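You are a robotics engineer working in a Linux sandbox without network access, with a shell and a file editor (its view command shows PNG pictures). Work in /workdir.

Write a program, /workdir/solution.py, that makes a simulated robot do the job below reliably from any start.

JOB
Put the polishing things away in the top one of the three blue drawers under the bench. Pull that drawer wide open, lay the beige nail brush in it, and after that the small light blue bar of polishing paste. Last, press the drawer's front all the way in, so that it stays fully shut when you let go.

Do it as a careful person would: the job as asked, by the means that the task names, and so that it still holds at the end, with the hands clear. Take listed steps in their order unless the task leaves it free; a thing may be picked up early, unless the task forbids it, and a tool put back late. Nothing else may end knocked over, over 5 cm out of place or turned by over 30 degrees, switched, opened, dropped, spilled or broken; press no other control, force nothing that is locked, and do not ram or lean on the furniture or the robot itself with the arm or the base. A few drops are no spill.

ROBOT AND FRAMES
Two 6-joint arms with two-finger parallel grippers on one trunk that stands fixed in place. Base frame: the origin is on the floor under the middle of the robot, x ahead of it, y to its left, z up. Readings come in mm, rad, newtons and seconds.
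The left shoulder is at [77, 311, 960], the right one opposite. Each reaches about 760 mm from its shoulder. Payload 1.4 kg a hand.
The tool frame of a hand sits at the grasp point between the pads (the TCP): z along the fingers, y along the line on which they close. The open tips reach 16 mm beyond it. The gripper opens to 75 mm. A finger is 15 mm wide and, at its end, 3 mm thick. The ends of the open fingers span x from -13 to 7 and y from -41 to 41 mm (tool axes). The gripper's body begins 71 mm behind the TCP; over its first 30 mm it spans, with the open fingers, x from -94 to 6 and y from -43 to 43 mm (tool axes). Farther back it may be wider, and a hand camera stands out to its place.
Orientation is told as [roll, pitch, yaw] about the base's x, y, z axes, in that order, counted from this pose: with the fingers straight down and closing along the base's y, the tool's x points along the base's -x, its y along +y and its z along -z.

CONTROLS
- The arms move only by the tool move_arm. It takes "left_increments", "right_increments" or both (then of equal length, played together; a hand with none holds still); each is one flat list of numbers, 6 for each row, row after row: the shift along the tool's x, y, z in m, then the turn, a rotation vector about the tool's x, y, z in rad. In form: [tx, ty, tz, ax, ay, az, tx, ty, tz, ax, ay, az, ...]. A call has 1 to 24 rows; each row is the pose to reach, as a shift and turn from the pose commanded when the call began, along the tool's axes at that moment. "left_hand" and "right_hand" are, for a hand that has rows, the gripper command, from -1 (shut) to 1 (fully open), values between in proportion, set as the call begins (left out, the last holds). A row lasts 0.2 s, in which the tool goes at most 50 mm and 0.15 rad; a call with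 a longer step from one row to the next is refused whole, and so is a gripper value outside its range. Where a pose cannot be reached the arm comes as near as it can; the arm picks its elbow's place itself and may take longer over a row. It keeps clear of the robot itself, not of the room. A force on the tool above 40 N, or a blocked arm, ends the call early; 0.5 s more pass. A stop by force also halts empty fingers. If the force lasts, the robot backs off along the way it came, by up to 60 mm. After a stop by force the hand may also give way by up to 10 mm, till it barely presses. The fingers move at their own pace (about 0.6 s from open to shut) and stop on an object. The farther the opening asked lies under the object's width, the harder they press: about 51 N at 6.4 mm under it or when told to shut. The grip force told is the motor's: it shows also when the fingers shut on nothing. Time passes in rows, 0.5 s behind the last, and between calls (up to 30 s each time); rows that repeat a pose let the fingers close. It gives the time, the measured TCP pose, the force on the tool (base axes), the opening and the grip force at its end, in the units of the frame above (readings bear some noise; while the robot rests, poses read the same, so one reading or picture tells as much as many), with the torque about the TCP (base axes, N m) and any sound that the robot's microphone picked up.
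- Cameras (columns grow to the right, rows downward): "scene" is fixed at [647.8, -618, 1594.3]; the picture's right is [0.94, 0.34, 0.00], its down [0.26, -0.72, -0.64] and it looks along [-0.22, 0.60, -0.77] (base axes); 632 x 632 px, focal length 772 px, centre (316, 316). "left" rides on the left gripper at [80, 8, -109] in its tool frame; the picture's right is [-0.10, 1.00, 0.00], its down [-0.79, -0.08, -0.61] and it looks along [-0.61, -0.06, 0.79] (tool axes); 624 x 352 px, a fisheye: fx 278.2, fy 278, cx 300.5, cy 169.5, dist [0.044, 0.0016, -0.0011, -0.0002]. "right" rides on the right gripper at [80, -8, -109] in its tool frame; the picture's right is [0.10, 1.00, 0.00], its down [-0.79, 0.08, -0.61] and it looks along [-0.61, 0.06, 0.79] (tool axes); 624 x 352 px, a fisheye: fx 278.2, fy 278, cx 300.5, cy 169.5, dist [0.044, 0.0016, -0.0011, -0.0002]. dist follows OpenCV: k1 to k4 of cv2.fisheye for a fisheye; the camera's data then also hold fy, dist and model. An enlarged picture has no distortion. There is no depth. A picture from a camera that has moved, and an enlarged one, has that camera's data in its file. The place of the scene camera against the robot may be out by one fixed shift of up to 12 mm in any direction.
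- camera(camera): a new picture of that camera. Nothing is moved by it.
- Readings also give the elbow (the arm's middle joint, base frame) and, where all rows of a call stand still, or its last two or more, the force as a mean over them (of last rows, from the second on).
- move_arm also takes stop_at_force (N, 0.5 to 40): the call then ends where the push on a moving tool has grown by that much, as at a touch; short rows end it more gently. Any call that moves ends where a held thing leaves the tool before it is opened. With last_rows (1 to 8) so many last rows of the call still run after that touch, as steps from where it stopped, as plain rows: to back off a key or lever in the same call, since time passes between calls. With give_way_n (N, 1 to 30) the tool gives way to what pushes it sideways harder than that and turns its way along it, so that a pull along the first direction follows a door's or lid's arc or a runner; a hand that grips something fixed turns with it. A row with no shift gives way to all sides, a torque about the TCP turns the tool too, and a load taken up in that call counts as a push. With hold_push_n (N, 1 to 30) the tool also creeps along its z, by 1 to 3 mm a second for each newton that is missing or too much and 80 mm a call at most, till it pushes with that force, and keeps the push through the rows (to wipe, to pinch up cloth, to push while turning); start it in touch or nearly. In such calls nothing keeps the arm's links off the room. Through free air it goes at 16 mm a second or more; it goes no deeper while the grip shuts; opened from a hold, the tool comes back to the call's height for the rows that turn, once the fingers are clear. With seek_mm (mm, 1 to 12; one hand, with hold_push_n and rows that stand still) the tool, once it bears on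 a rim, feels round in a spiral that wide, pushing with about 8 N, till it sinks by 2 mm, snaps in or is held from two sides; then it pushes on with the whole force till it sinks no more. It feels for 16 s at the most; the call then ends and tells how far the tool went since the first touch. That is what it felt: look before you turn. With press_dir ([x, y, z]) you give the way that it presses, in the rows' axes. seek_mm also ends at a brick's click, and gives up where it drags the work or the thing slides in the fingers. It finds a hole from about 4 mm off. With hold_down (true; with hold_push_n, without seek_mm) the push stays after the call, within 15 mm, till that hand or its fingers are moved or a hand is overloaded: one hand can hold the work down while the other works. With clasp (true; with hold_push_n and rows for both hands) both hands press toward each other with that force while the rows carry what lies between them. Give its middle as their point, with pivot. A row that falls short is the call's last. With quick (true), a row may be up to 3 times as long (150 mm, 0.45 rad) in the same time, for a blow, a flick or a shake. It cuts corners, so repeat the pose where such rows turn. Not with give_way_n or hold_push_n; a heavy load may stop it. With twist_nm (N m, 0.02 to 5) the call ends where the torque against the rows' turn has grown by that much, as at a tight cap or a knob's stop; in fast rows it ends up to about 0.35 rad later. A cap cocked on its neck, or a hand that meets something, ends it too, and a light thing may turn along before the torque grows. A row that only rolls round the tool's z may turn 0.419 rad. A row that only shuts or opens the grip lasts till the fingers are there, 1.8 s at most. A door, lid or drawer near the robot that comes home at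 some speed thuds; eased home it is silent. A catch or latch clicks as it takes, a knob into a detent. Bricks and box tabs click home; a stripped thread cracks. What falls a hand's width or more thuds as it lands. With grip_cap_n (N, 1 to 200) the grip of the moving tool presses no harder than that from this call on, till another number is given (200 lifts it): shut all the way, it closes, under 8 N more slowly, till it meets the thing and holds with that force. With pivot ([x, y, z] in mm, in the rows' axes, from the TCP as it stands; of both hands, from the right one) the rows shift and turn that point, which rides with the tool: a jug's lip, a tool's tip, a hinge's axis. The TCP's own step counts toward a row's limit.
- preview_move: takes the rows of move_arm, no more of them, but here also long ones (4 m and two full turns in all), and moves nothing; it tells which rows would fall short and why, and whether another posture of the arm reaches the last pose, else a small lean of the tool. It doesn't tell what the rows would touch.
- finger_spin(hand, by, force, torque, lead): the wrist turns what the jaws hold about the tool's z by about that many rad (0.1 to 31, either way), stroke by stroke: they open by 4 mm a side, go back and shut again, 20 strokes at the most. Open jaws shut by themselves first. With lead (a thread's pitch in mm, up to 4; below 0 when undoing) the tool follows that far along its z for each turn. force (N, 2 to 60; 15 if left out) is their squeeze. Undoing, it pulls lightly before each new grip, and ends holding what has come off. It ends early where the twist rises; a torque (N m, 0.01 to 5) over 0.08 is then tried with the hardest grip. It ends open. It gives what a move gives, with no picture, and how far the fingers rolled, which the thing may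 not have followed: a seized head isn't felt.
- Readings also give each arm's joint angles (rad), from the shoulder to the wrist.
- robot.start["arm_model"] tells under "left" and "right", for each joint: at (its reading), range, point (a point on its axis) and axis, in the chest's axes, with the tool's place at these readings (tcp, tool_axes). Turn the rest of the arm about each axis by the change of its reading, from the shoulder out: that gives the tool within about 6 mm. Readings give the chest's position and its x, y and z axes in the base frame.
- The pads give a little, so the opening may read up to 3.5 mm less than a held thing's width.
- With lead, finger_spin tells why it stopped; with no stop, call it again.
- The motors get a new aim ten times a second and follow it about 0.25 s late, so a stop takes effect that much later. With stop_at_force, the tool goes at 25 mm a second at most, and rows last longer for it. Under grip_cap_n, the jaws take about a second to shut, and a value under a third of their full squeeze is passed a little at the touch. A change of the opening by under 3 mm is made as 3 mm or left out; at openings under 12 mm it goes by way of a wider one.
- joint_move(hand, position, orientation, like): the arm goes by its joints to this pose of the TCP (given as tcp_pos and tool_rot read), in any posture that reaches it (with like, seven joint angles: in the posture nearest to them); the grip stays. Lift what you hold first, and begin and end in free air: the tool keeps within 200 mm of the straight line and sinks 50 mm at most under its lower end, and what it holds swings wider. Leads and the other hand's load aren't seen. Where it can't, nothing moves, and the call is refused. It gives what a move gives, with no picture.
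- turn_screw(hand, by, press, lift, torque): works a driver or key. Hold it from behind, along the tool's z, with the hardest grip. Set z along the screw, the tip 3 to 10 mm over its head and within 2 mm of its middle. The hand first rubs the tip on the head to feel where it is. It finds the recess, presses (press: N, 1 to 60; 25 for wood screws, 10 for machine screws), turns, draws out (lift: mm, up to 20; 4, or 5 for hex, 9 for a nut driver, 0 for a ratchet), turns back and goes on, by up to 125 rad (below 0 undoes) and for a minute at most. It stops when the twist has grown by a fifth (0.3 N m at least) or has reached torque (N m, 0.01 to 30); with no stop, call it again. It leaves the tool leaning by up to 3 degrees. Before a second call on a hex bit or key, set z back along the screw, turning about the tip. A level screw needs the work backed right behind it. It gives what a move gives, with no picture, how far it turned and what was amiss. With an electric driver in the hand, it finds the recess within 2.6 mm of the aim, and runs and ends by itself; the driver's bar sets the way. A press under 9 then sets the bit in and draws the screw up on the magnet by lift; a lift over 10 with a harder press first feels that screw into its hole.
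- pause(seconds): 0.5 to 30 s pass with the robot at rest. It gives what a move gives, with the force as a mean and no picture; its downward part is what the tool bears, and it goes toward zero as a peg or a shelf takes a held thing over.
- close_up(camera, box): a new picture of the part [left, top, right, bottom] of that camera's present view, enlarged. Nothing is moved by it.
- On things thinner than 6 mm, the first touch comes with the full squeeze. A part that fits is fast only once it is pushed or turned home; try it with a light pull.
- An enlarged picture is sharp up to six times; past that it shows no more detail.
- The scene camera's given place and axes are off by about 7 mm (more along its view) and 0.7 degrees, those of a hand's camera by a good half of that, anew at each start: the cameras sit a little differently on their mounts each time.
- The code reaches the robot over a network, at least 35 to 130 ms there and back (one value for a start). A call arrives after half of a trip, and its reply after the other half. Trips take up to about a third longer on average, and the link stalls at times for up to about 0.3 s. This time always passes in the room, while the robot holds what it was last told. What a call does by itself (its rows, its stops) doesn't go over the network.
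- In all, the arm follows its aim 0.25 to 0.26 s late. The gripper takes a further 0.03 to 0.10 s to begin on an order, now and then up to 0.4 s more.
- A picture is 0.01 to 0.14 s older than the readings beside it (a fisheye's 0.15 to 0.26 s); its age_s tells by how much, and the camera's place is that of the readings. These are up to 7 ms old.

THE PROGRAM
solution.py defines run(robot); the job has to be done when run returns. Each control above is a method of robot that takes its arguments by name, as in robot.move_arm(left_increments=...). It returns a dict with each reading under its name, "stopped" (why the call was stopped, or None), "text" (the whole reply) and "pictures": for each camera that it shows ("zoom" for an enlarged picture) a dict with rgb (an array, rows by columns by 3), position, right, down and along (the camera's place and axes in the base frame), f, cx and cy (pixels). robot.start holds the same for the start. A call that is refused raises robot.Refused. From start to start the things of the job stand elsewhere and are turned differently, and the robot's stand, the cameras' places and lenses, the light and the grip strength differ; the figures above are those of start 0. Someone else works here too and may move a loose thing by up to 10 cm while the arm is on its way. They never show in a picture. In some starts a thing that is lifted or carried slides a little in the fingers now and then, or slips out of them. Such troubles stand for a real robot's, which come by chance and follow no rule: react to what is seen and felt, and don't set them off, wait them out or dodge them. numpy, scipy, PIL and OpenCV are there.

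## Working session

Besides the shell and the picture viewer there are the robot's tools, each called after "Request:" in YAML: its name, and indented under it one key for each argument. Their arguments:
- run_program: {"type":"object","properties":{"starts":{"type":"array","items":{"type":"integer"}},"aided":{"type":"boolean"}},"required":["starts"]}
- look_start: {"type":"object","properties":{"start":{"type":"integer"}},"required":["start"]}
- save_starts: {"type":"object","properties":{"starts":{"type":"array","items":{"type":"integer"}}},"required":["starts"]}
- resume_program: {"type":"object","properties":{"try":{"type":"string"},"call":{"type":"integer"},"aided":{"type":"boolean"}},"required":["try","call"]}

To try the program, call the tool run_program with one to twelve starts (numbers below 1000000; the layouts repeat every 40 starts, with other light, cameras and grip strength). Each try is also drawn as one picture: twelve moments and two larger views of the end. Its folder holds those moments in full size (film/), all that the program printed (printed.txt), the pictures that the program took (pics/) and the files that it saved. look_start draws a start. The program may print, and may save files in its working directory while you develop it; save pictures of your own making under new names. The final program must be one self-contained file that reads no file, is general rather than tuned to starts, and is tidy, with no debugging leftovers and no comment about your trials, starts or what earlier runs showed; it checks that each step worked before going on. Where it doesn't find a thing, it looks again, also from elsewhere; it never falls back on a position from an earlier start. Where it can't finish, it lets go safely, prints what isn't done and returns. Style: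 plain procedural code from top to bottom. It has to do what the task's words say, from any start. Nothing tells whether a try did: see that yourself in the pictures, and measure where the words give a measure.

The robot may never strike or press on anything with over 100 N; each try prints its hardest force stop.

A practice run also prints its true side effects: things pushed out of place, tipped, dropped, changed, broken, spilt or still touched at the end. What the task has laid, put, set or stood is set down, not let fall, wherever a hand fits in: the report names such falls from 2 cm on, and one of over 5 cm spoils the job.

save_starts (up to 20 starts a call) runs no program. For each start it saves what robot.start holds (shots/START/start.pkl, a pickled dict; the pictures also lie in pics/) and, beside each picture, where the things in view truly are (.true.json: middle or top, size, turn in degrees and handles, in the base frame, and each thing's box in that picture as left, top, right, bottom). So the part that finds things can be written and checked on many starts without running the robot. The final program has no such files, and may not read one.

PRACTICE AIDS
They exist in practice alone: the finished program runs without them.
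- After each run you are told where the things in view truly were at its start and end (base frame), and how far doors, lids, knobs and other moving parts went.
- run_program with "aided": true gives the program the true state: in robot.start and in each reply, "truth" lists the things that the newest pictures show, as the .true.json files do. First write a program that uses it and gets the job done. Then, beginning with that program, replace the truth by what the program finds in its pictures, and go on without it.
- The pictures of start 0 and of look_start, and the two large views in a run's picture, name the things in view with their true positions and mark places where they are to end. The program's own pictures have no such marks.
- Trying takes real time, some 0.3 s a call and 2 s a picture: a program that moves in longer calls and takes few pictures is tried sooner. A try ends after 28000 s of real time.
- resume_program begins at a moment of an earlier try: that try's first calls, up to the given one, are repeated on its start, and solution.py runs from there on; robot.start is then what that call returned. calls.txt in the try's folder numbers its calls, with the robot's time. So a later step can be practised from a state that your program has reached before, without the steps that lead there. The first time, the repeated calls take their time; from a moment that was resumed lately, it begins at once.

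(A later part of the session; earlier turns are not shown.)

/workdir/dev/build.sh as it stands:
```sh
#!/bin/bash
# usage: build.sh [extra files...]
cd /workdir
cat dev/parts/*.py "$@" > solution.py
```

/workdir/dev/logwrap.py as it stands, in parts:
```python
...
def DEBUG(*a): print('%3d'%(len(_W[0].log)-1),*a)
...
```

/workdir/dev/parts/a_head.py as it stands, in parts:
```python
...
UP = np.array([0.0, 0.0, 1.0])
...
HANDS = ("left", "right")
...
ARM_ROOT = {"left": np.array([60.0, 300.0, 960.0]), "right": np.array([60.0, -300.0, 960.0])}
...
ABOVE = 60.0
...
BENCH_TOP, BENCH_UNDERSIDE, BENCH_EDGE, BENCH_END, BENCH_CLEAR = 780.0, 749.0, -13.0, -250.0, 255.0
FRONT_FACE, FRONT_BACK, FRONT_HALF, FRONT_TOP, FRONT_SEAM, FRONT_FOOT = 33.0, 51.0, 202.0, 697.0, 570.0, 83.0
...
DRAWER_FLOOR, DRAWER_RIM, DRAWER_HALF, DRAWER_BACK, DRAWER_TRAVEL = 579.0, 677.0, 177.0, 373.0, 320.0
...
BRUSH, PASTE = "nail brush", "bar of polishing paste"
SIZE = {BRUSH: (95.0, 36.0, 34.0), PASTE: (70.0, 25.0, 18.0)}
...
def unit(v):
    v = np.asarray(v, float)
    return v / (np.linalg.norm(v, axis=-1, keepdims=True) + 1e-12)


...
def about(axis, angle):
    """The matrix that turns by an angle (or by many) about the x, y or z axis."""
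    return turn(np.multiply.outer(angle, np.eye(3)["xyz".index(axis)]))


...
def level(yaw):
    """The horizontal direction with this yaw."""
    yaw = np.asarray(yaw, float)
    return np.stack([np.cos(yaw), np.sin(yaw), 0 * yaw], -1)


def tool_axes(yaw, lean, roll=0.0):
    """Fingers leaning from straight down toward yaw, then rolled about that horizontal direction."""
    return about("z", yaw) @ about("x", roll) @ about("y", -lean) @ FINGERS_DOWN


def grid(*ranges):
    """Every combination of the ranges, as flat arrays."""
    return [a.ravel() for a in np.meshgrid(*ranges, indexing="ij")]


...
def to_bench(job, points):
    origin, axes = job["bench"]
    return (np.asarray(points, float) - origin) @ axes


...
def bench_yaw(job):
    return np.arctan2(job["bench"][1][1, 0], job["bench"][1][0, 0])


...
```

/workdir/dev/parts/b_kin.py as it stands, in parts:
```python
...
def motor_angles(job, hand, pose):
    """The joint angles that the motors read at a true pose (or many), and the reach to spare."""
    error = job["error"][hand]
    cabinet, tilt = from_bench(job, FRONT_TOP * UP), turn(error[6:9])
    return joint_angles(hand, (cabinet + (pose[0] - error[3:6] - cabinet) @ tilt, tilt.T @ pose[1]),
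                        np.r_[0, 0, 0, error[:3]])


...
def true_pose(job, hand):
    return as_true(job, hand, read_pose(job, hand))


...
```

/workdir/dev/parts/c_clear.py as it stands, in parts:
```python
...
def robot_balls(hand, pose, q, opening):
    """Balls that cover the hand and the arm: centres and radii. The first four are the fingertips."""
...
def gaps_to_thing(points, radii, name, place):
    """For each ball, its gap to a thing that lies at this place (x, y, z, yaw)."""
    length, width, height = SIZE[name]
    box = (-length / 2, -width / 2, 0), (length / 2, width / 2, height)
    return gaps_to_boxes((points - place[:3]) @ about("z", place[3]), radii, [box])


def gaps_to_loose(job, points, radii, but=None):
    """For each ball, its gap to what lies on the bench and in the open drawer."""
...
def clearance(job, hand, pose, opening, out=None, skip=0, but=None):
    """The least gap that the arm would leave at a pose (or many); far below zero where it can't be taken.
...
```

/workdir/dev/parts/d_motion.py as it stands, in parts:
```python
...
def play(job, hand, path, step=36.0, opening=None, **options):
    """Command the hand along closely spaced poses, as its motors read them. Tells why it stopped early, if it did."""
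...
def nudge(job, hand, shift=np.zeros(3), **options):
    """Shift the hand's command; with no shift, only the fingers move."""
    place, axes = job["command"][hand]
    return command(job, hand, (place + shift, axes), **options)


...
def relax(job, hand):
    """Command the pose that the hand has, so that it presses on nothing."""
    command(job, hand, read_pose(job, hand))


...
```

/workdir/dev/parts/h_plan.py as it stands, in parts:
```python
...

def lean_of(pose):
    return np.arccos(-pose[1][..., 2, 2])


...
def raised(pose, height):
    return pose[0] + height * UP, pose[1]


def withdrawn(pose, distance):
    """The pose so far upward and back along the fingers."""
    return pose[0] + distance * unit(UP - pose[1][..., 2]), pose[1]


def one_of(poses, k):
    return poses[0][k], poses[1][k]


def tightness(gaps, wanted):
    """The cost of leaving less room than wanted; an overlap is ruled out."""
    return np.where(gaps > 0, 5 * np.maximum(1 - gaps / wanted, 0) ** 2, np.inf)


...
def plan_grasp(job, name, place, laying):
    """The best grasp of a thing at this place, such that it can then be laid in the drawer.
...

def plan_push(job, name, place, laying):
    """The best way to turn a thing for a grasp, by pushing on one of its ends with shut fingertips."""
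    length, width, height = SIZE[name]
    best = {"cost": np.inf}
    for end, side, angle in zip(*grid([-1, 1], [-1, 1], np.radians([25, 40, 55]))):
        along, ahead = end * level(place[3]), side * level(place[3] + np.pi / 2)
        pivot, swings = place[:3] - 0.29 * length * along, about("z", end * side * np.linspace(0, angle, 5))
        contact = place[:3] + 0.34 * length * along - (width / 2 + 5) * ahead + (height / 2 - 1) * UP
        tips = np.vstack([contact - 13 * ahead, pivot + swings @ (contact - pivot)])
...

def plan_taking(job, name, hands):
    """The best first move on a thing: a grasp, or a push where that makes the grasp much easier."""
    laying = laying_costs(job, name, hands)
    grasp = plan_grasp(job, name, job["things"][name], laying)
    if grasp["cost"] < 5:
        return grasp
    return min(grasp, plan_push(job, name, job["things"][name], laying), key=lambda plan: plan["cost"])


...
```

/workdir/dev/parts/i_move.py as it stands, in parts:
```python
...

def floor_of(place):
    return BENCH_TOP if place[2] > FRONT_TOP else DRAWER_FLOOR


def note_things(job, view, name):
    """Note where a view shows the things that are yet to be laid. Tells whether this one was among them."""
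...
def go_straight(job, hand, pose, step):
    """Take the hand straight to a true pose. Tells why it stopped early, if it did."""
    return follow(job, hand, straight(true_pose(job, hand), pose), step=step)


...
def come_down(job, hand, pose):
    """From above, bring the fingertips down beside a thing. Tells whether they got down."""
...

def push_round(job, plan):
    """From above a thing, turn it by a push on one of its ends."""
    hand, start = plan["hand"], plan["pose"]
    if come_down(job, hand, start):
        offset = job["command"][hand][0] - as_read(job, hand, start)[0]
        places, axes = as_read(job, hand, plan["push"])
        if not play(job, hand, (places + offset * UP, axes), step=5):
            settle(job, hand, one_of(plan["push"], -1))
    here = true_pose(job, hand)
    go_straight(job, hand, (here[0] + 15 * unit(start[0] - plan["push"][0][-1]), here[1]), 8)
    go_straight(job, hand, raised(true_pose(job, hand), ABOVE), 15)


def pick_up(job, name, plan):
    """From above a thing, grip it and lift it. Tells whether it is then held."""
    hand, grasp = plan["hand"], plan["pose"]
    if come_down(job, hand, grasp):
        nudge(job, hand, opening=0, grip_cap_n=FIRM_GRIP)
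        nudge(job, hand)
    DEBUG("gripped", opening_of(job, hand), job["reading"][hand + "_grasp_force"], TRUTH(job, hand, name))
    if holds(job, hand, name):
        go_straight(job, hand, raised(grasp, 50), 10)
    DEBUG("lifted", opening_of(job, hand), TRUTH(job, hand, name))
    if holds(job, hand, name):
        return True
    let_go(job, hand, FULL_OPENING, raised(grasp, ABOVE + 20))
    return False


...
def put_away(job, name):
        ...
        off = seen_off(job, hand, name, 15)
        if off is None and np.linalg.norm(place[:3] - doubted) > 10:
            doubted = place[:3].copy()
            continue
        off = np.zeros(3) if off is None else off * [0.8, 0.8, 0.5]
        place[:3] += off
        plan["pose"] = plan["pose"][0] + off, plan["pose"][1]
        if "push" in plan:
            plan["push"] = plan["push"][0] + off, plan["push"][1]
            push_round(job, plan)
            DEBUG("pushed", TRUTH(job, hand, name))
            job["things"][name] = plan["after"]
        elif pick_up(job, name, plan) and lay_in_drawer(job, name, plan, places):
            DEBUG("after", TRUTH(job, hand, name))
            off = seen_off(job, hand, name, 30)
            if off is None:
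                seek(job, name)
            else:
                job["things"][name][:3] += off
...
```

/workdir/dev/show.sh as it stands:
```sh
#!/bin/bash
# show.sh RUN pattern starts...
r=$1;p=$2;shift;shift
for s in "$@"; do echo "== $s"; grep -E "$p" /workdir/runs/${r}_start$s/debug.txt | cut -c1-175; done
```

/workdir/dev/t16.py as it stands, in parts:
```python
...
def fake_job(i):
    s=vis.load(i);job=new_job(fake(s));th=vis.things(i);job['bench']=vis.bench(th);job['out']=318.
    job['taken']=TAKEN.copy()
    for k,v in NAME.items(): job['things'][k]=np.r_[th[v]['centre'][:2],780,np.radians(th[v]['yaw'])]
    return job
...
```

Request:
run_program:
  starts: [1,2,7,13]
  aided: true

```text
start 1: the program ran to its end; ended at 197 s after 111 calls; force stops 0; side effects: none; picture: runs/009_start1/film.png
truly, at the start (base frame, mm): top drawer middle [876.0, -65.0, 612.0], slid to 0.0 (shut 0.0, open 320.0); nail brush middle [736.0, 57.0, 797.0], turned -84.0 degrees; polishing paste bar middle [775.0, 225.0, 789.0], turned -40.0 degrees
truly, at the end (base frame, mm): top drawer middle [876.0, -65.0, 612.0], slid to -0.0 (shut 0.0, open 320.0); nail brush middle [981.0, 21.0, 596.0], turned 0.0 degrees; drawer top top [910.0, -65.0, 579.0], turned -90.0 degrees; polishing paste bar middle [832.0, -112.0, 588.0], turned -75.0 degrees
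truly, parts that move: top drawer slides from 0 (shut) to 320 (open) mm: 0 at the start, 0 to 312.2 on the way, -0 at the end; middle drawer slides from 0 (shut) to 320 (open) mm: 0 at the start, 0 to 0 on the way, 0 at the end
!! [call 105 heard: thud] calls 112

start 2: the program ran to its end; ended at 203 s after 114 calls; force stops 0; side effects: none; picture: runs/009_start2/film.png
truly, at the start (base frame, mm): top drawer middle [826.0, -65.0, 612.0], slid to 0.0 (shut 0.0, open 320.0); nail brush middle [685.0, 54.0, 797.0], turned 83.0 degrees; polishing paste bar middle [665.0, 157.0, 789.0], turned -94.0 degrees
truly, at the end (base frame, mm): top drawer middle [826.0, -65.0, 612.0], slid to -0.0 (shut 0.0, open 320.0); nail brush middle [927.0, -134.0, 596.0], turned -16.0 degrees; drawer top top [860.0, -65.0, 579.0], turned -90.0 degrees; polishing paste bar middle [801.0, -121.0, 588.0], turned -74.0 degrees
truly, parts that move: top drawer slides from 0 (shut) to 320 (open) mm: 0 at the start, 0 to 317 on the way, -0 at the end; middle drawer slides from 0 (shut) to 320 (open) mm: 0 at the start, 0 to 0 on the way, 0 at the end
!! [call 108 heard: thud] calls 115

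start 7: the program ran to its end; ended at 136 s after 78 calls; force stops 0; side effects: none; picture: runs/009_start7/film.png
truly, at the start (base frame, mm): top drawer middle [826.0, -15.0, 612.0], slid to 0.0 (shut 0.0, open 320.0); nail brush middle [697.0, 198.0, 797.0], turned -118.0 degrees; polishing paste bar middle [765.0, 156.0, 789.0], turned 81.0 degrees
truly, at the end (base frame, mm): top drawer middle [514.0, -15.0, 612.0], slid to 311.8 (shut 0.0, open 320.0); nail brush middle [456.0, -68.0, 596.0], turned 75.0 degrees; drawer top top [548.0, -15.0, 579.0], turned -90.0 degrees; polishing paste bar middle [787.0, 158.0, 789.0], turned 107.0 degrees; tall snuffing thimble middle [930.0, 140.0, 797.0], turned -90.0 degrees; hot rim plate middle [970.0, 216.0, 789.0], turned -87.0 degrees; sponge middle [955.0, 0.0, 796.0]; upper impression tray middle [500.0, 108.0, 587.0], turned -85.0 degrees; lower impression tray middle [500.0, 12.0, 587.0], turned -94.0 degrees; curing box door middle [1149.0, 78.0, 850.0], turned to 0.0 degrees (shut 0.0, open 115.0); blue work cloth middle [1139.0, 300.0, 786.0], its own corners [[1040.0, 363.0, 783.0], [1035.0, 216.0, 786.0], [1218.0, 200.0, 781.0], [1219.0, 359.0, 785.0]], 95% lying open
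truly, parts that move: top drawer slides from 0 (shut) to 320 (open) mm: 0 at the start, 0 to 311.8 on the way, 311.8 at the end; middle drawer slides from 0 (shut) to 320 (open) mm: 0 at the start, 0 to 0 on the way, 0 at the end; curing box door turns from 0 (shut) to 115 (open) degrees: 0 at the start, 0 to 0 on the way, 0 at the end; start button slides from 0 (shut) to 3 (open) mm: -0 at the start, -0 to -0 on the way, -0 at the end
!! Traceback (most recent call last):
!!   File "solution.py", line 1459, in run
!!     with contextlib.redirect_stdout(buf): _run(w)
!!                                           ~~~~^^^
!!   File "solution.py", line 1419, in run
!!     put_away(job, PASTE)
!!     ~~~~~~~~^^^^^^^^^^^^
!!   File "solution.py", line 1369, in put_away
!!     raise Trouble("the %s is out of reach" % name)
!! <run_path>.Trouble: the bar of polishing paste is out of reach
!!  calls 79

start 13: the program ran to its end; ended at 217 s after 117 calls; force stops 0; side effects: none; picture: runs/009_start13/film.png
truly, at the start (base frame, mm): top drawer middle [726.0, -65.0, 612.0], slid to 0.0 (shut 0.0, open 320.0); nail brush middle [722.0, 98.0, 797.0], turned -136.0 degrees; polishing paste bar middle [637.0, 111.0, 789.0], turned -105.0 degrees
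truly, at the end (base frame, mm): top drawer middle [726.0, -65.0, 612.0], slid to -0.0 (shut 0.0, open 320.0)
truly, parts that move: top drawer slides from 0 (shut) to 320 (open) mm: 0 at the start, 0 to 315.3 on the way, -0 at the end; middle drawer slides from 0 (shut) to 320 (open) mm: 0 at the start, 0 to 0 on the way, 0 at the end; kitchen scale tare button slides from 0 (shut) to 2 (open) mm: -0 at the start, -0 to -0 on the way, -0 at the end; curing box door turns from 0 (shut) to 115 (open) degrees: 0 at the start, 0 to 0 on the way, 0 at the end; start button slides from 0 (shut) to 3 (open) mm: -0 at the start, -0 to -0 on the way, -0 at the end; tooth box lid turns from 0 (shut) to 170 (open) degrees: -0 at the start, -0 to -0 on the way, -0 at the end; tooth box lid turns from 0 (shut) to 170 (open) degrees: -0 at the start, -0 to -0 on the way, -0 at the end; tooth box lid turns from 0 (shut) to 170 (open) degrees: -0 at the start, -0 to -0 on the way, -0 at the end
!! [call 111 heard: thud] calls 118
```

```bash
cd /workdir; dev/show.sh 009 "plan|still|pushed|down|gripped|places|touch|laid|NO WAY|way F|!!|pressed" 1 2 7 13 | cut -c1-160
```

```text
== 1
 34 plan PUSH left cost 6.7 [ 40. -30.  84.   0.] at [ 42. 122. 779.] 95 true [ 38. 122. 797.] rel [ 59.2  -1.9 -73. ] yaw-tool -80 tilt 0 z [780.0, 814.0]
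 36 still 0.68 [-6.1  0.3  7.3] [-2.2]
 43 down [ 1.  -0.7  2.5] [-6.0, 4.5, 6.1]
 47 pushed true [ 61. 132. 797.] rel [ 19.4  40.2 -46.6] yaw-tool -51 tilt 0 z [780.0, 814.0]
 49 plan left cost 6.7 lean 76 skew 16 along -30 slack 11 at [ 67. 124. 778.] 122 true [ 61. 132. 797.] rel [ 64.9   9.2 -58.2] yaw-tool -29 tilt 0 z [780.0, 81
 49 places [ 12.5   8.7 -33.   84.    0.   52. ] [ 13.1   9.3 -33.  132.   15.   52. ]
 51 still 0.69 [0.1 1.3 4.5] [0.1]
 54 down [ 0.2 -0.1  0.2] [-11.1, 1.6, 4.1]
 56 gripped 35.6 19.2 true [ 68. 135. 797.] rel [21.6 -0.4 -1.6] yaw-tool -0 tilt 0 z [780.0, 814.0]
 63 touch 35.8 6.8 true [-29.  84. 617.] rel [19.7  0.3 -9.1] yaw-tool -0 tilt 24 z [582.0, 652.0]
 68 laid 35.8 [ 3.7 -1.1  2. ] [-10.3, 6.3, 10.1] true [-35.  86. 596.] rel [24.9  3.  -2. ] yaw-tool -0 tilt 0 z [579.0, 613.0]
 72 still 0.97 [ 2.6 -2.1  0. ] [0.3]
 74 plan left cost 3.4 lean 68 skew 16 along 0 slack 15 at [ 72. 291. 779.] 140 true [ 77. 290. 789.] rel [ 58.1  12.8 -65.2] yaw-tool -14 tilt 0 z [780.0, 798.
 74 places [   2.1    2.1 -189.   -48.   -75.    46. ] [   3.9    3.9 -165.   -48.   -60.    46. ]
 76 still 0.78 [ 0.1 -0.1  7.1] [1.9]
 79 down [-1.1 -1.  -0.9] [-14.7, -0.1, 4.7]
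 81 gripped 24.6 19.4 true [ 78. 289. 789.] rel [ 4.9  2.  -5.2] yaw-tool 1 tilt 0 z [780.0, 798.0]
 88 touch 25.0 6.5 true [-181.  -49.  601.] rel [-5.9  5.8 -6. ] yaw-tool 1 tilt 22 z [579.0, 623.0]
 93 laid 25.0 [ 3.1 -3.7  3.4] [-6.0, 5.0, 9.8] true [-183.  -47.  588.] rel [-3.8  4.2 -7.1] yaw-tool 0 tilt 1 z [579.0, 597.0]
 97 still 0.95 [ 3.4 -9.5  1.5] [-1.2]
!! [call 105 heard: thud]
106 pressed [  22.  -108.4  640.7] [-18.6  -1.   10.9] -0.0
== 2
 35 plan PUSH right cost 5.8 [25. 40. 84.  0.] at [ 39. 123. 781.] 83 true [ 37. 119. 797.] rel [ 52.2 -17.1 -71.3] yaw-tool 52 tilt 0 z [780.0, 814.0]
 37 still 0.56 [ 2.2 -5.   3. ] [3.5]
 40 down [0.6 0.6 0.5] [-8.2, -5.7, 5.2]
 45 pushed true [ 49. 110. 797.] rel [  6.8 -41.7 -47.8] yaw-tool 45 tilt 0 z [780.0, 814.0]
 47 plan right cost 4.1 lean 68 skew -16 along -30 slack 11 at [ 51. 112. 778.] 67 true [ 49. 110. 797.] rel [ 56.3 -13.5 -77.2] yaw-tool 16 tilt 0 z [780.0, 81
 47 places [  2.9   0.7 -50.  -72.  -15.   46. ] [  3.5   1.3 -38.  -48.    0.   46. ]
 49 still 0.65 [ 2.7 -0.8  6.8] [-1.2]
 53 down [-0.8 -0.9 -1.4] [-14.3, -5.4, 3.9]
 55 gripped 35.5 16.7 true [ 57. 103. 797.] rel [23.6  0.8 -3.5] yaw-tool -0 tilt 0 z [780.0, 814.0]
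 62 touch 35.8 6.9 true [-48. -70. 615.] rel [20.7  4.9 -9.5] yaw-tool -0 tilt 23 z [581.0, 649.0]
 67 laid 35.8 [4.4 1.1 1.6] [-2.9, -2.2, 5.0] true [-50. -69. 596.] rel [25.7  0.8 -3.2] yaw-tool -1 tilt 0 z [579.0, 613.0]
 71 still 1.0 [ 4.7  1.4 -0.4] [0.]
 74 plan left cost 2.2 lean 49 skew 24 along 0 slack 13 at [ 13. 212. 782.] 85 true [ 17. 222. 789.] rel [ 67.4   9.2 -71.2] yaw-tool -26 tilt 0 z [780.0, 798.0
 74 places [   0.1    0.1 -182.   -60.   -75.    40. ] [   0.2    0.2 -158.   -72.   -75.    46. ]
 76 still 0.82 [-0.2  5.4 -0.7] [1.6]
 83 down [ 1.5 -1.1  1.8] [-6.9, 0.3, 1.4]
 85 gripped 24.7 16.4 true [ 17. 223. 791.] rel [-3.   5.5 -7.5] yaw-tool -1 tilt 8 z [780.0, 801.0]
 91 touch 25.0 6.7 true [-176.  -53.  593.] rel [ -8.3   7.8 -10.1] yaw-tool -0 tilt 8 z [579.0, 606.0]
 96 laid 24.7 [ 2.8 -4.5  1.5] [-1.3, 1.8, 3.5] true [-174.  -56.  588.] rel [ -6.9   7.3 -10.6] yaw-tool -0 tilt 1 z [579.0, 598.0]
100 still 1.0 [ 4.9 -5.4  1.6] [0.4]
!! [call 108 heard: thud]
109 pressed [  17.9 -109.1  636.2] [-20.3  -3.   11.8] -0.0
== 7
 36 plan left cost 3.2 lean 64 skew -16 along 0 slack 8 at [ 53. 219. 779.] 62 true [ 49. 213. 797.] rel [ 62.5   9.  -63.5] yaw-tool 25 tilt 0 z [780.0, 814.0]
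 36 places [  10.5    1.1 -199.   -60.  -105.    40. ] [  12.3    0.9 -175.   -60.   -75.    40. ]
 38 still 0.83 [-0.8 -0.1  1.4] [1.1]
 42 down [-0.2  1.1  0. ] [0.9, -0.3, 0.3]
 44 gripped 37.0 16.0 true [ 50. 212. 797.] rel [-8.4 -4.6 -0. ] yaw-tool 2 tilt 0 z [780.0, 814.0]
 51 touch 37.1 7.8 true [-193.  -60.  618.] rel [-14.8   4.4   2.3] yaw-tool 3 tilt 25 z [582.0, 655.0]
 56 laid 35.8 [ 1.8 -3.4  2.1] [-5.3, 1.5, 6.5] true [-191.  -53.  596.] rel [-11.7   3.3  -4.3] yaw-tool 1 tilt 0 z [579.0, 613.0]
 60 still 0.93 [1.4 0.2 0. ] [0.5]
 63 plan PUSH left cost 30.9 [ 25. -20.  64. -30.] at [117. 169. 779.] 82 true [117. 171. 789.] rel [ 60.2   1.6 -52.1] yaw-tool -88 tilt 0 z [780.0, 798.0]
 65 still 0.98 [ 5.5  5.2 -0.1] [7.6]
 70 down [-0.   0.2  1.5] [-8.1, 1.4, 3.4]
 76 pushed true [139. 173. 789.] rel [ 39.1  24.3 -47.8] yaw-tool -70 tilt 0 z [780.0, 798.0]
 78 plan NONE true [139. 173. 789.] rel [ 75.7  14.5 -49. ] yaw-tool -57 tilt 0 z [780.0, 798.0]
!! Traceback (most recent call last):
!!   File "solution.py", line 1459, in run
!!     with contextlib.redirect_stdout(buf): _run(w)
!!                                           ~~~~^^^
!!   File "solution.py", line 1419, in run
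!!     put_away(job, PASTE)
!!     ~~~~~~~~^^^^^^^^^^^^
!!   File "solution.py", line 1369, in put_away
!!     raise Trouble("the %s is out of reach" % name)
!! <run_path>.Trouble: the bar of polishing paste is out of reach
!! 
== 13
 37 plan PUSH left cost 12.7 [25. 30. 56. 30.] at [176. 156. 778.] 45 true [174. 163. 797.] rel [ 61.6   3.9 -71.7] yaw-tool 71 tilt 0 z [780.0, 814.0]
 39 still 0.99 [ 1.7  2.9 -0.6] [0.5]
 43 down [-0.3  0.6 -1.5] [2.2, -0.6, 1.7]
 47 pushed true [182. 147. 797.] rel [ 29.  -37.8 -46.7] yaw-tool 70 tilt 0 z [780.0, 814.0]
 49 plan left cost 8.1 lean 52 skew -24 along -30 slack 7 at [186. 145. 783.] 27 true [182. 147. 797.] rel [ 61.2   7.5 -53.8] yaw-tool 21 tilt 0 z [780.0, 814.
 49 places [  2.3   0.2 -33.  -48.    0.   46. ] [  3.1   1.1 -33.  -72.  -15.   46. ]
 51 still 0.56 [-1.6  9.4  1.7] [-1.4]
 56 down [-0.4 -0.3  1.1] [-3.5, 1.1, 2.1]
 58 gripped 36.8 15.9 true [186. 141. 797.] rel [28.1  1.2 -5.6] yaw-tool 1 tilt 0 z [780.0, 814.0]
 68 touch 35.8 6.6 true [-29. -48. 601.] rel [ 29.4   1.  -10.9] yaw-tool -2 tilt 6 z [578.0, 623.0]
 73 laid 36.0 [ 5.4 -2.8  2.5] [-5.7, 7.4, 7.8] true [-26. -49. 596.] rel [32.   1.6 -6.5] yaw-tool -1 tilt 0 z [579.0, 613.0]
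 77 still 1.0 [ 8.3 -4.   3.1] [-0.]
 79 plan left cost 2.0 lean 45 skew 24 along 0 slack 13 at [ 85. 175. 776.] 75 true [ 89. 176. 789.] rel [ 49.    6.  -84.7] yaw-tool -36 tilt 0 z [780.0, 798.0
 79 places [   0.    0. -189.  -60.  -90.   40.] [   0.    0. -165.  -60.  -75.   40.]
 81 still 0.83 [-0.7 -6.4 -0.1] [-0.7]
 88 down [1.4 0.1 4.7] [-5.7, 3.3, 5.8]
 90 gripped 24.6 15.5 true [ 91. 175. 791.] rel [-5.9  6.5 -5.2] yaw-tool -1 tilt 9 z [780.0, 802.0]
 96 touch 24.8 6.6 true [-181.  -54.  592.] rel [-7.9  7.3 -8.7] yaw-tool -1 tilt 5 z [579.0, 604.0]
101 laid 25.0 [ 1.7 -3.2  0.1] [0.5, -0.9, 2.6] true [-180.  -56.  588.] rel [-7.2  7.3 -9.6] yaw-tool -1 tilt 1 z [579.0, 598.0]
105 still 1.0 [ 4.8 -2.2 -0.4] [-0.4]
!! [call 111 heard: thud]
112 pressed [ 15.6 111.6 639.1] [-17.1   5.2  10.7] -0.0
```

```bash
cd /workdir; python3 - <<'E'
p='/workdir/dev/parts/h_plan.py';s=open(p).read()
i=s.index("def plan_push(");j=s.index("def plan_taking(")
s=s[:i]+'''def shoves(job, name, place):
    """Ways to move a thing on the bench with shut fingertips: their cost, the tips' path and the thing's place after.

    A push beside one end turns it about the other end. A light press on its top draws it toward the edge.
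    """
    length, width, height = SIZE[name]
    ways = []
    for end, side, angle in zip(*grid([-1, 1], [-1, 1], np.radians([22, 36, 50]))):
        along, ahead = end * level(place[3]), side * level(place[3] + np.pi / 2)
        pivot, swings = place[:3] - 0.5 * length * along, about("z", end * side * np.linspace(0, angle, 4))
        contact = place[:3] + 0.32 * length * along - (width / 2 + 5) * ahead + (height / 2 - 1) * UP
        ways.append((3.0, np.vstack([contact - 13 * ahead, pivot + swings @ (contact - pivot)]),
                     np.r_[pivot + swings[-1] @ (place[:3] - pivot), place[3] + end * side * angle]))
    for back, aside in zip(*grid([-35, -60, -90], [-40, 0, 40])):
        shift = job["bench"][1] @ [back, aside, 0]
        contact = place[:3] - 0.15 * width * unit(shift) + (height + 9) * UP
        ways.append((0.3 * height, np.vstack([contact, contact - 10 * UP + np.linspace(0, 1, 4)[:, None] * shift]),
                     place + np.r_[shift, 0]))
    return [way for way in ways if 20 < to_bench(job, way[2][:3])[0] < BENCH_CLEAR - 50]


def plan_shove(job, name, place, laying):
    """The best way to bring a thing into a place where it can be grasped."""
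    length, width, height = SIZE[name]
    asides, leans, rolls = grid(np.radians(np.arange(-45, 46, 15)), np.radians(np.arange(24, 86, 5)),
                                np.radians([-60, -30, 0, 30, 60]))
    best = {"cost": np.inf}
    for effort, tips, after in shoves(job, name, place):
        spine = after[:3] + np.linspace(-0.5, 0.5, 5)[:, None] * (length - width) * level(after[3]) + 10 * UP
        effort += tightness(gaps_to_loose(job, spine, width / 2, name).min(), 20)
        then = None
        for hand in laying:
            outward = place[:3] - ARM_ROOT[hand]
            axes = tool_axes(np.arctan2(outward[1], outward[0]) + asides, leans) @ about("z", rolls)
            paths = tips[:, None] - axes @ [-3, 0, 10], np.repeat(axes[None], len(tips), 0)
            q, spare = motor_angles(job, hand, paths)
            centres, radii = robot_balls(hand, paths, q, 0.0)
            slack = np.minimum(gaps_to_thing(centres[0], radii, name, place).min(1) + 2,
                               gaps_to_thing(centres[-1, :, 4:], radii[4:], name, after).min(1))
            gaps = np.minimum(clearance(job, hand, paths, 0.0, skip=14, but=name).min(0),
                              clearance(job, hand, raised(one_of(paths, 0), ABOVE), 0.0))
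            cost = effort + asides ** 2 + rolls ** 2 + tightness(slack, 8) + tightness(gaps, 14) + tightness(spare.min(0), 10)
            k = np.argmin(cost)
            if cost[k] < best["cost"]:
                then = then or min(plan_grasp(job, name, after, laying)["cost"], 20 + to_bench(job, after[:3])[0] / 5)
                if cost[k] + then < best["cost"]:
                    best = {"cost": cost[k] + then, "hand": hand, "pose": (paths[0][0, k], axes[k]), "opening": 0.0,
                            "push": tips - tips[0], "after": after, "dbg": (np.r_[(after - place)[:3] @ job["bench"][1], np.degrees([after[3] - place[3], asides[k], leans[k], rolls[k]])].round(), cost[k], then)}
    return best


'''+s[j:]
s=s.replace('''    if grasp["cost"] < 5:
        return grasp
    return min(grasp, plan_push(''','''    if grasp["cost"] < 5 or floor_of(job["things"][name]) != BENCH_TOP:
        return grasp
    return min(grasp, plan_shove(''')
s=s.replace("a grasp, or a push where that makes","a grasp, or a shove where that makes")
s=s.replace('''def lean_of(pose):''','''def floor_of(place):
    return BENCH_TOP if place[2] > FRONT_TOP else DRAWER_FLOOR


def lean_of(pose):''')
open(p,'w').write(s)
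p='/workdir/dev/parts/i_move.py';s=open(p).read()
s=s.replace('''def floor_of(place):
    return BENCH_TOP if place[2] > FRONT_TOP else DRAWER_FLOOR


''','')
i=s.index("def push_round(");j=s.index("def pick_up(")
s=s[:i]+'''def shove(job, plan):
    """From above a thing, bring the shut fingertips down to it and move it along the planned path."""
    hand, start = plan["hand"], plan["pose"]
    if come_down(job, hand, start):
        place, axes = job["command"][hand]
        if not play(job, hand, (place + plan["push"], np.repeat(axes[None], len(plan["push"]), 0)), step=5):
            lag = start[0] + plan["push"][-1] - true_pose(job, hand)[0]
            DEBUG("lag", lag @ job["bench"][1], job["reading"][hand + "_wrist_force"])
            nudge(job, hand, np.clip(lag, -12, 12) * [1, 1, 0], step=5)
    relax(job, hand)
    go_straight(job, hand, withdrawn(true_pose(job, hand), ABOVE), 10)


'''+s[j:]
s=s.replace('''            plan["push"] = plan["push"][0] + off, plan["push"][1]
            push_round(job, plan)
''','''            shove(job, plan)
''')
open(p,'w').write(s)
E
cat > dev/t17.py <<'E'
from t16 import *
np.set_printoptions(legacy='1.25')
def chain(job,name):
    s=''
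    for k in range(4):
        pl=plan_taking(job,name,HANDS)
        if 'hand' not in pl: return s+'X'
        if 'push' not in pl: return s+'%.0f'%pl['cost']
        s+='d' if pl['dbg'][0][3]==0 else 'p';job['things'][name]=pl['after']
    return s+'X'
for i,name in ((1,BRUSH),(1,PASTE),(5,PASTE),(7,PASTE),(9,BRUSH),(11,BRUSH),(13,BRUSH),(14,BRUSH),(15,PASTE),(16,PASTE))[int(sys.argv[1])::2]:
    job=fake_job(i);p=job['things'][name].copy();row=[];t=time.time()
    for y in range(45,140,15):
        job['things'][name]=np.r_[p[:3],np.radians(y)+(bench_yaw(job) if i!=14 else 0)];row.append(chain(job,name))
    print(i,name[:4],to_bench(job,p[:3])[:2].round(),row,round(time.time()-t))
E
python3 dev/t17.py 0 & python3 dev/t17.py 1; wait; dev/build.sh dev/logwrap.py
```

```text
1 bar  [ 77. 290.] ['5', '7', 'p6', 'p8', 'p5', '5', '4'] 14
7 bar  [117. 171.] ['14', 'd6', 'd4', 'd3', 'd2', 'd3', '8'] 16
11 nail [98. 83.] ['4', '11', 'd3', 'dp1', 'd2', '11', '4'] 10
14 nail [164.  58.] ['d0', 'd0', 'd1', 'd3', '15', '11', '10'] 18
16 bar  [ 71. 347.] ['1', '2', 'p1', 'p1', 'd3', 'p7', 'p5'] 15
1 nail [ 38. 122.] ['3', '5', 'p5', 'p6', 'p4', '4', '3'] 6
5 bar  [ 82. 202.] ['8', 'd4', 'dp3', 'd5', 'd4', '6', '4'] 15
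9 nail [120.  34.] ['2', '4', '8', 'd1', 'd1', 'p6', 'p0'] 15
13 nail [174. 163.] ['p7', 'pp4', 'd6', 'p8', '9', '4', '3'] 19
15 bar  [125. 154.] ['p1', 'd0', 'd1', 'd1', 'p1', 'p0', '4'] 23
```

Request:
run_program:
  starts: [7]
  aided: true

```text
start 7: the program ran to its end; ended at 211 s after 114 calls; force stops 0; side effects: none; picture: runs/010_start7/film.png
truly, at the start (base frame, mm): top drawer middle [826.0, -15.0, 612.0], slid to 0.0 (shut 0.0, open 320.0); nail brush middle [697.0, 198.0, 797.0], turned -118.0 degrees; polishing paste bar middle [765.0, 156.0, 789.0], turned 81.0 degrees
truly, at the end (base frame, mm): top drawer middle [826.0, -15.0, 612.0], slid to -0.0 (shut 0.0, open 320.0); nail brush middle [769.0, -66.0, 596.0], turned 74.0 degrees; polishing paste bar middle [855.0, -86.0, 588.0], turned 135.0 degrees
truly, parts that move: top drawer slides from 0 (shut) to 320 (open) mm: 0 at the start, 0 to 315.6 on the way, -0 at the end; middle drawer slides from 0 (shut) to 320 (open) mm: 0 at the start, 0 to 0 on the way, 0 at the end; curing box door turns from 0 (shut) to 115 (open) degrees: 0 at the start, 0 to 0 on the way, 0 at the end; start button slides from 0 (shut) to 3 (open) mm: -0 at the start, -0 to -0 on the way, -0 at the end
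!! [call 108 heard: thud] calls 115
```

```bash
cd /workdir; dev/show.sh 010 "plan|still|pushed|lag|down|gripped|places|laid|NO WAY|way F|!!|pressed" 7 | cut -c1-180
```

```text
== 7
 37 plan left cost 3.3 lean 64 skew -16 along 0 slack 8 at [ 52. 215. 780.] 63 true [ 49. 213. 797.] rel [ 62.7   7.6 -64.2] yaw-tool 25 tilt 0 z [780.0, 814.0]
 37 places [  10.8    1.2 -202.   -60.  -105.    40. ] [  12.4    0.9 -178.   -60.   -75.    40. ]
 39 still 0.82 [-2.6  7.4  1.6] [1.]
 42 down [-0.1 -0.5  0.9] [7.7, -3.0, -0.8]
 44 gripped 37.0 16.3 true [ 48. 213. 797.] rel [-8.7 -4.6 -0.6] yaw-tool 3 tilt 0 z [780.0, 814.0]
 56 laid 36.1 [ 0.7 -2.2 -0.5] [-0.5, -0.4, 4.2] true [-197.  -51.  596.] rel [-12.    1.4  -1.7] yaw-tool 0 tilt 0 z [579.0, 613.0]
 60 still 0.93 [0.8 1.3 0.9] [0.3]
 62 plan PUSH left cost 11.7 [-90.  40.   0.   0.   0.  59.  60.] at [117. 176. 778.] 82 true [117. 171. 789.] rel [ 54.2  10.4 -78.6] yaw-tool -87 tilt 0 z [780.0, 798.0]
 64 still 1.0 [ 0.  -7.3  1.1] [-0.1]
 71 down [ 1.3 -0.5  2.3] [-2.7, 0.9, 2.5]
 72 lag [ -9.8   6.8 -10.3] [5.8, -2.8, -0.7]
 75 pushed true [ 36. 203. 789.] rel [ 38.7  23.5 -67.5] yaw-tool -31 tilt 0 z [780.0, 798.0]
 77 plan left cost 2.3 lean 52 skew 24 along 0 slack 13 at [ 41. 214. 781.] 101 true [ 36. 203. 789.] rel [ 60.6  -6.2 -70.3] yaw-tool 59 tilt 0 z [780.0, 798.0]
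 77 places [   0.9    0.9 -118.   -72.   -45.    40. ] [  3.2   3.2 -46.   60.    0.   46. ]
 79 still 0.84 [ -3.2 -12.3  -0.7] [-1.9]
 83 down [0.8 0.6 1.2] [7.6, 1.2, 2.1]
 85 gripped 24.6 16.0 true [ 41. 206. 790.] rel [-1.2  3.4 -6.5] yaw-tool 0 tilt 3 z [780.0, 800.0]
 96 laid 24.8 [ 4.  -3.2  2.4] [-4.6, 3.9, 6.7] true [-112.  -70.  588.] rel [-2.2  5.2 -9. ] yaw-tool 0 tilt 0 z [579.0, 597.0]
100 still 0.99 [ 9.7 -7.1 -0.2] [-0.]
!! [call 108 heard: thud]
109 pressed [  19.2 -109.3  641.6] [-19.1  -4.1  11.4] -0.0
```

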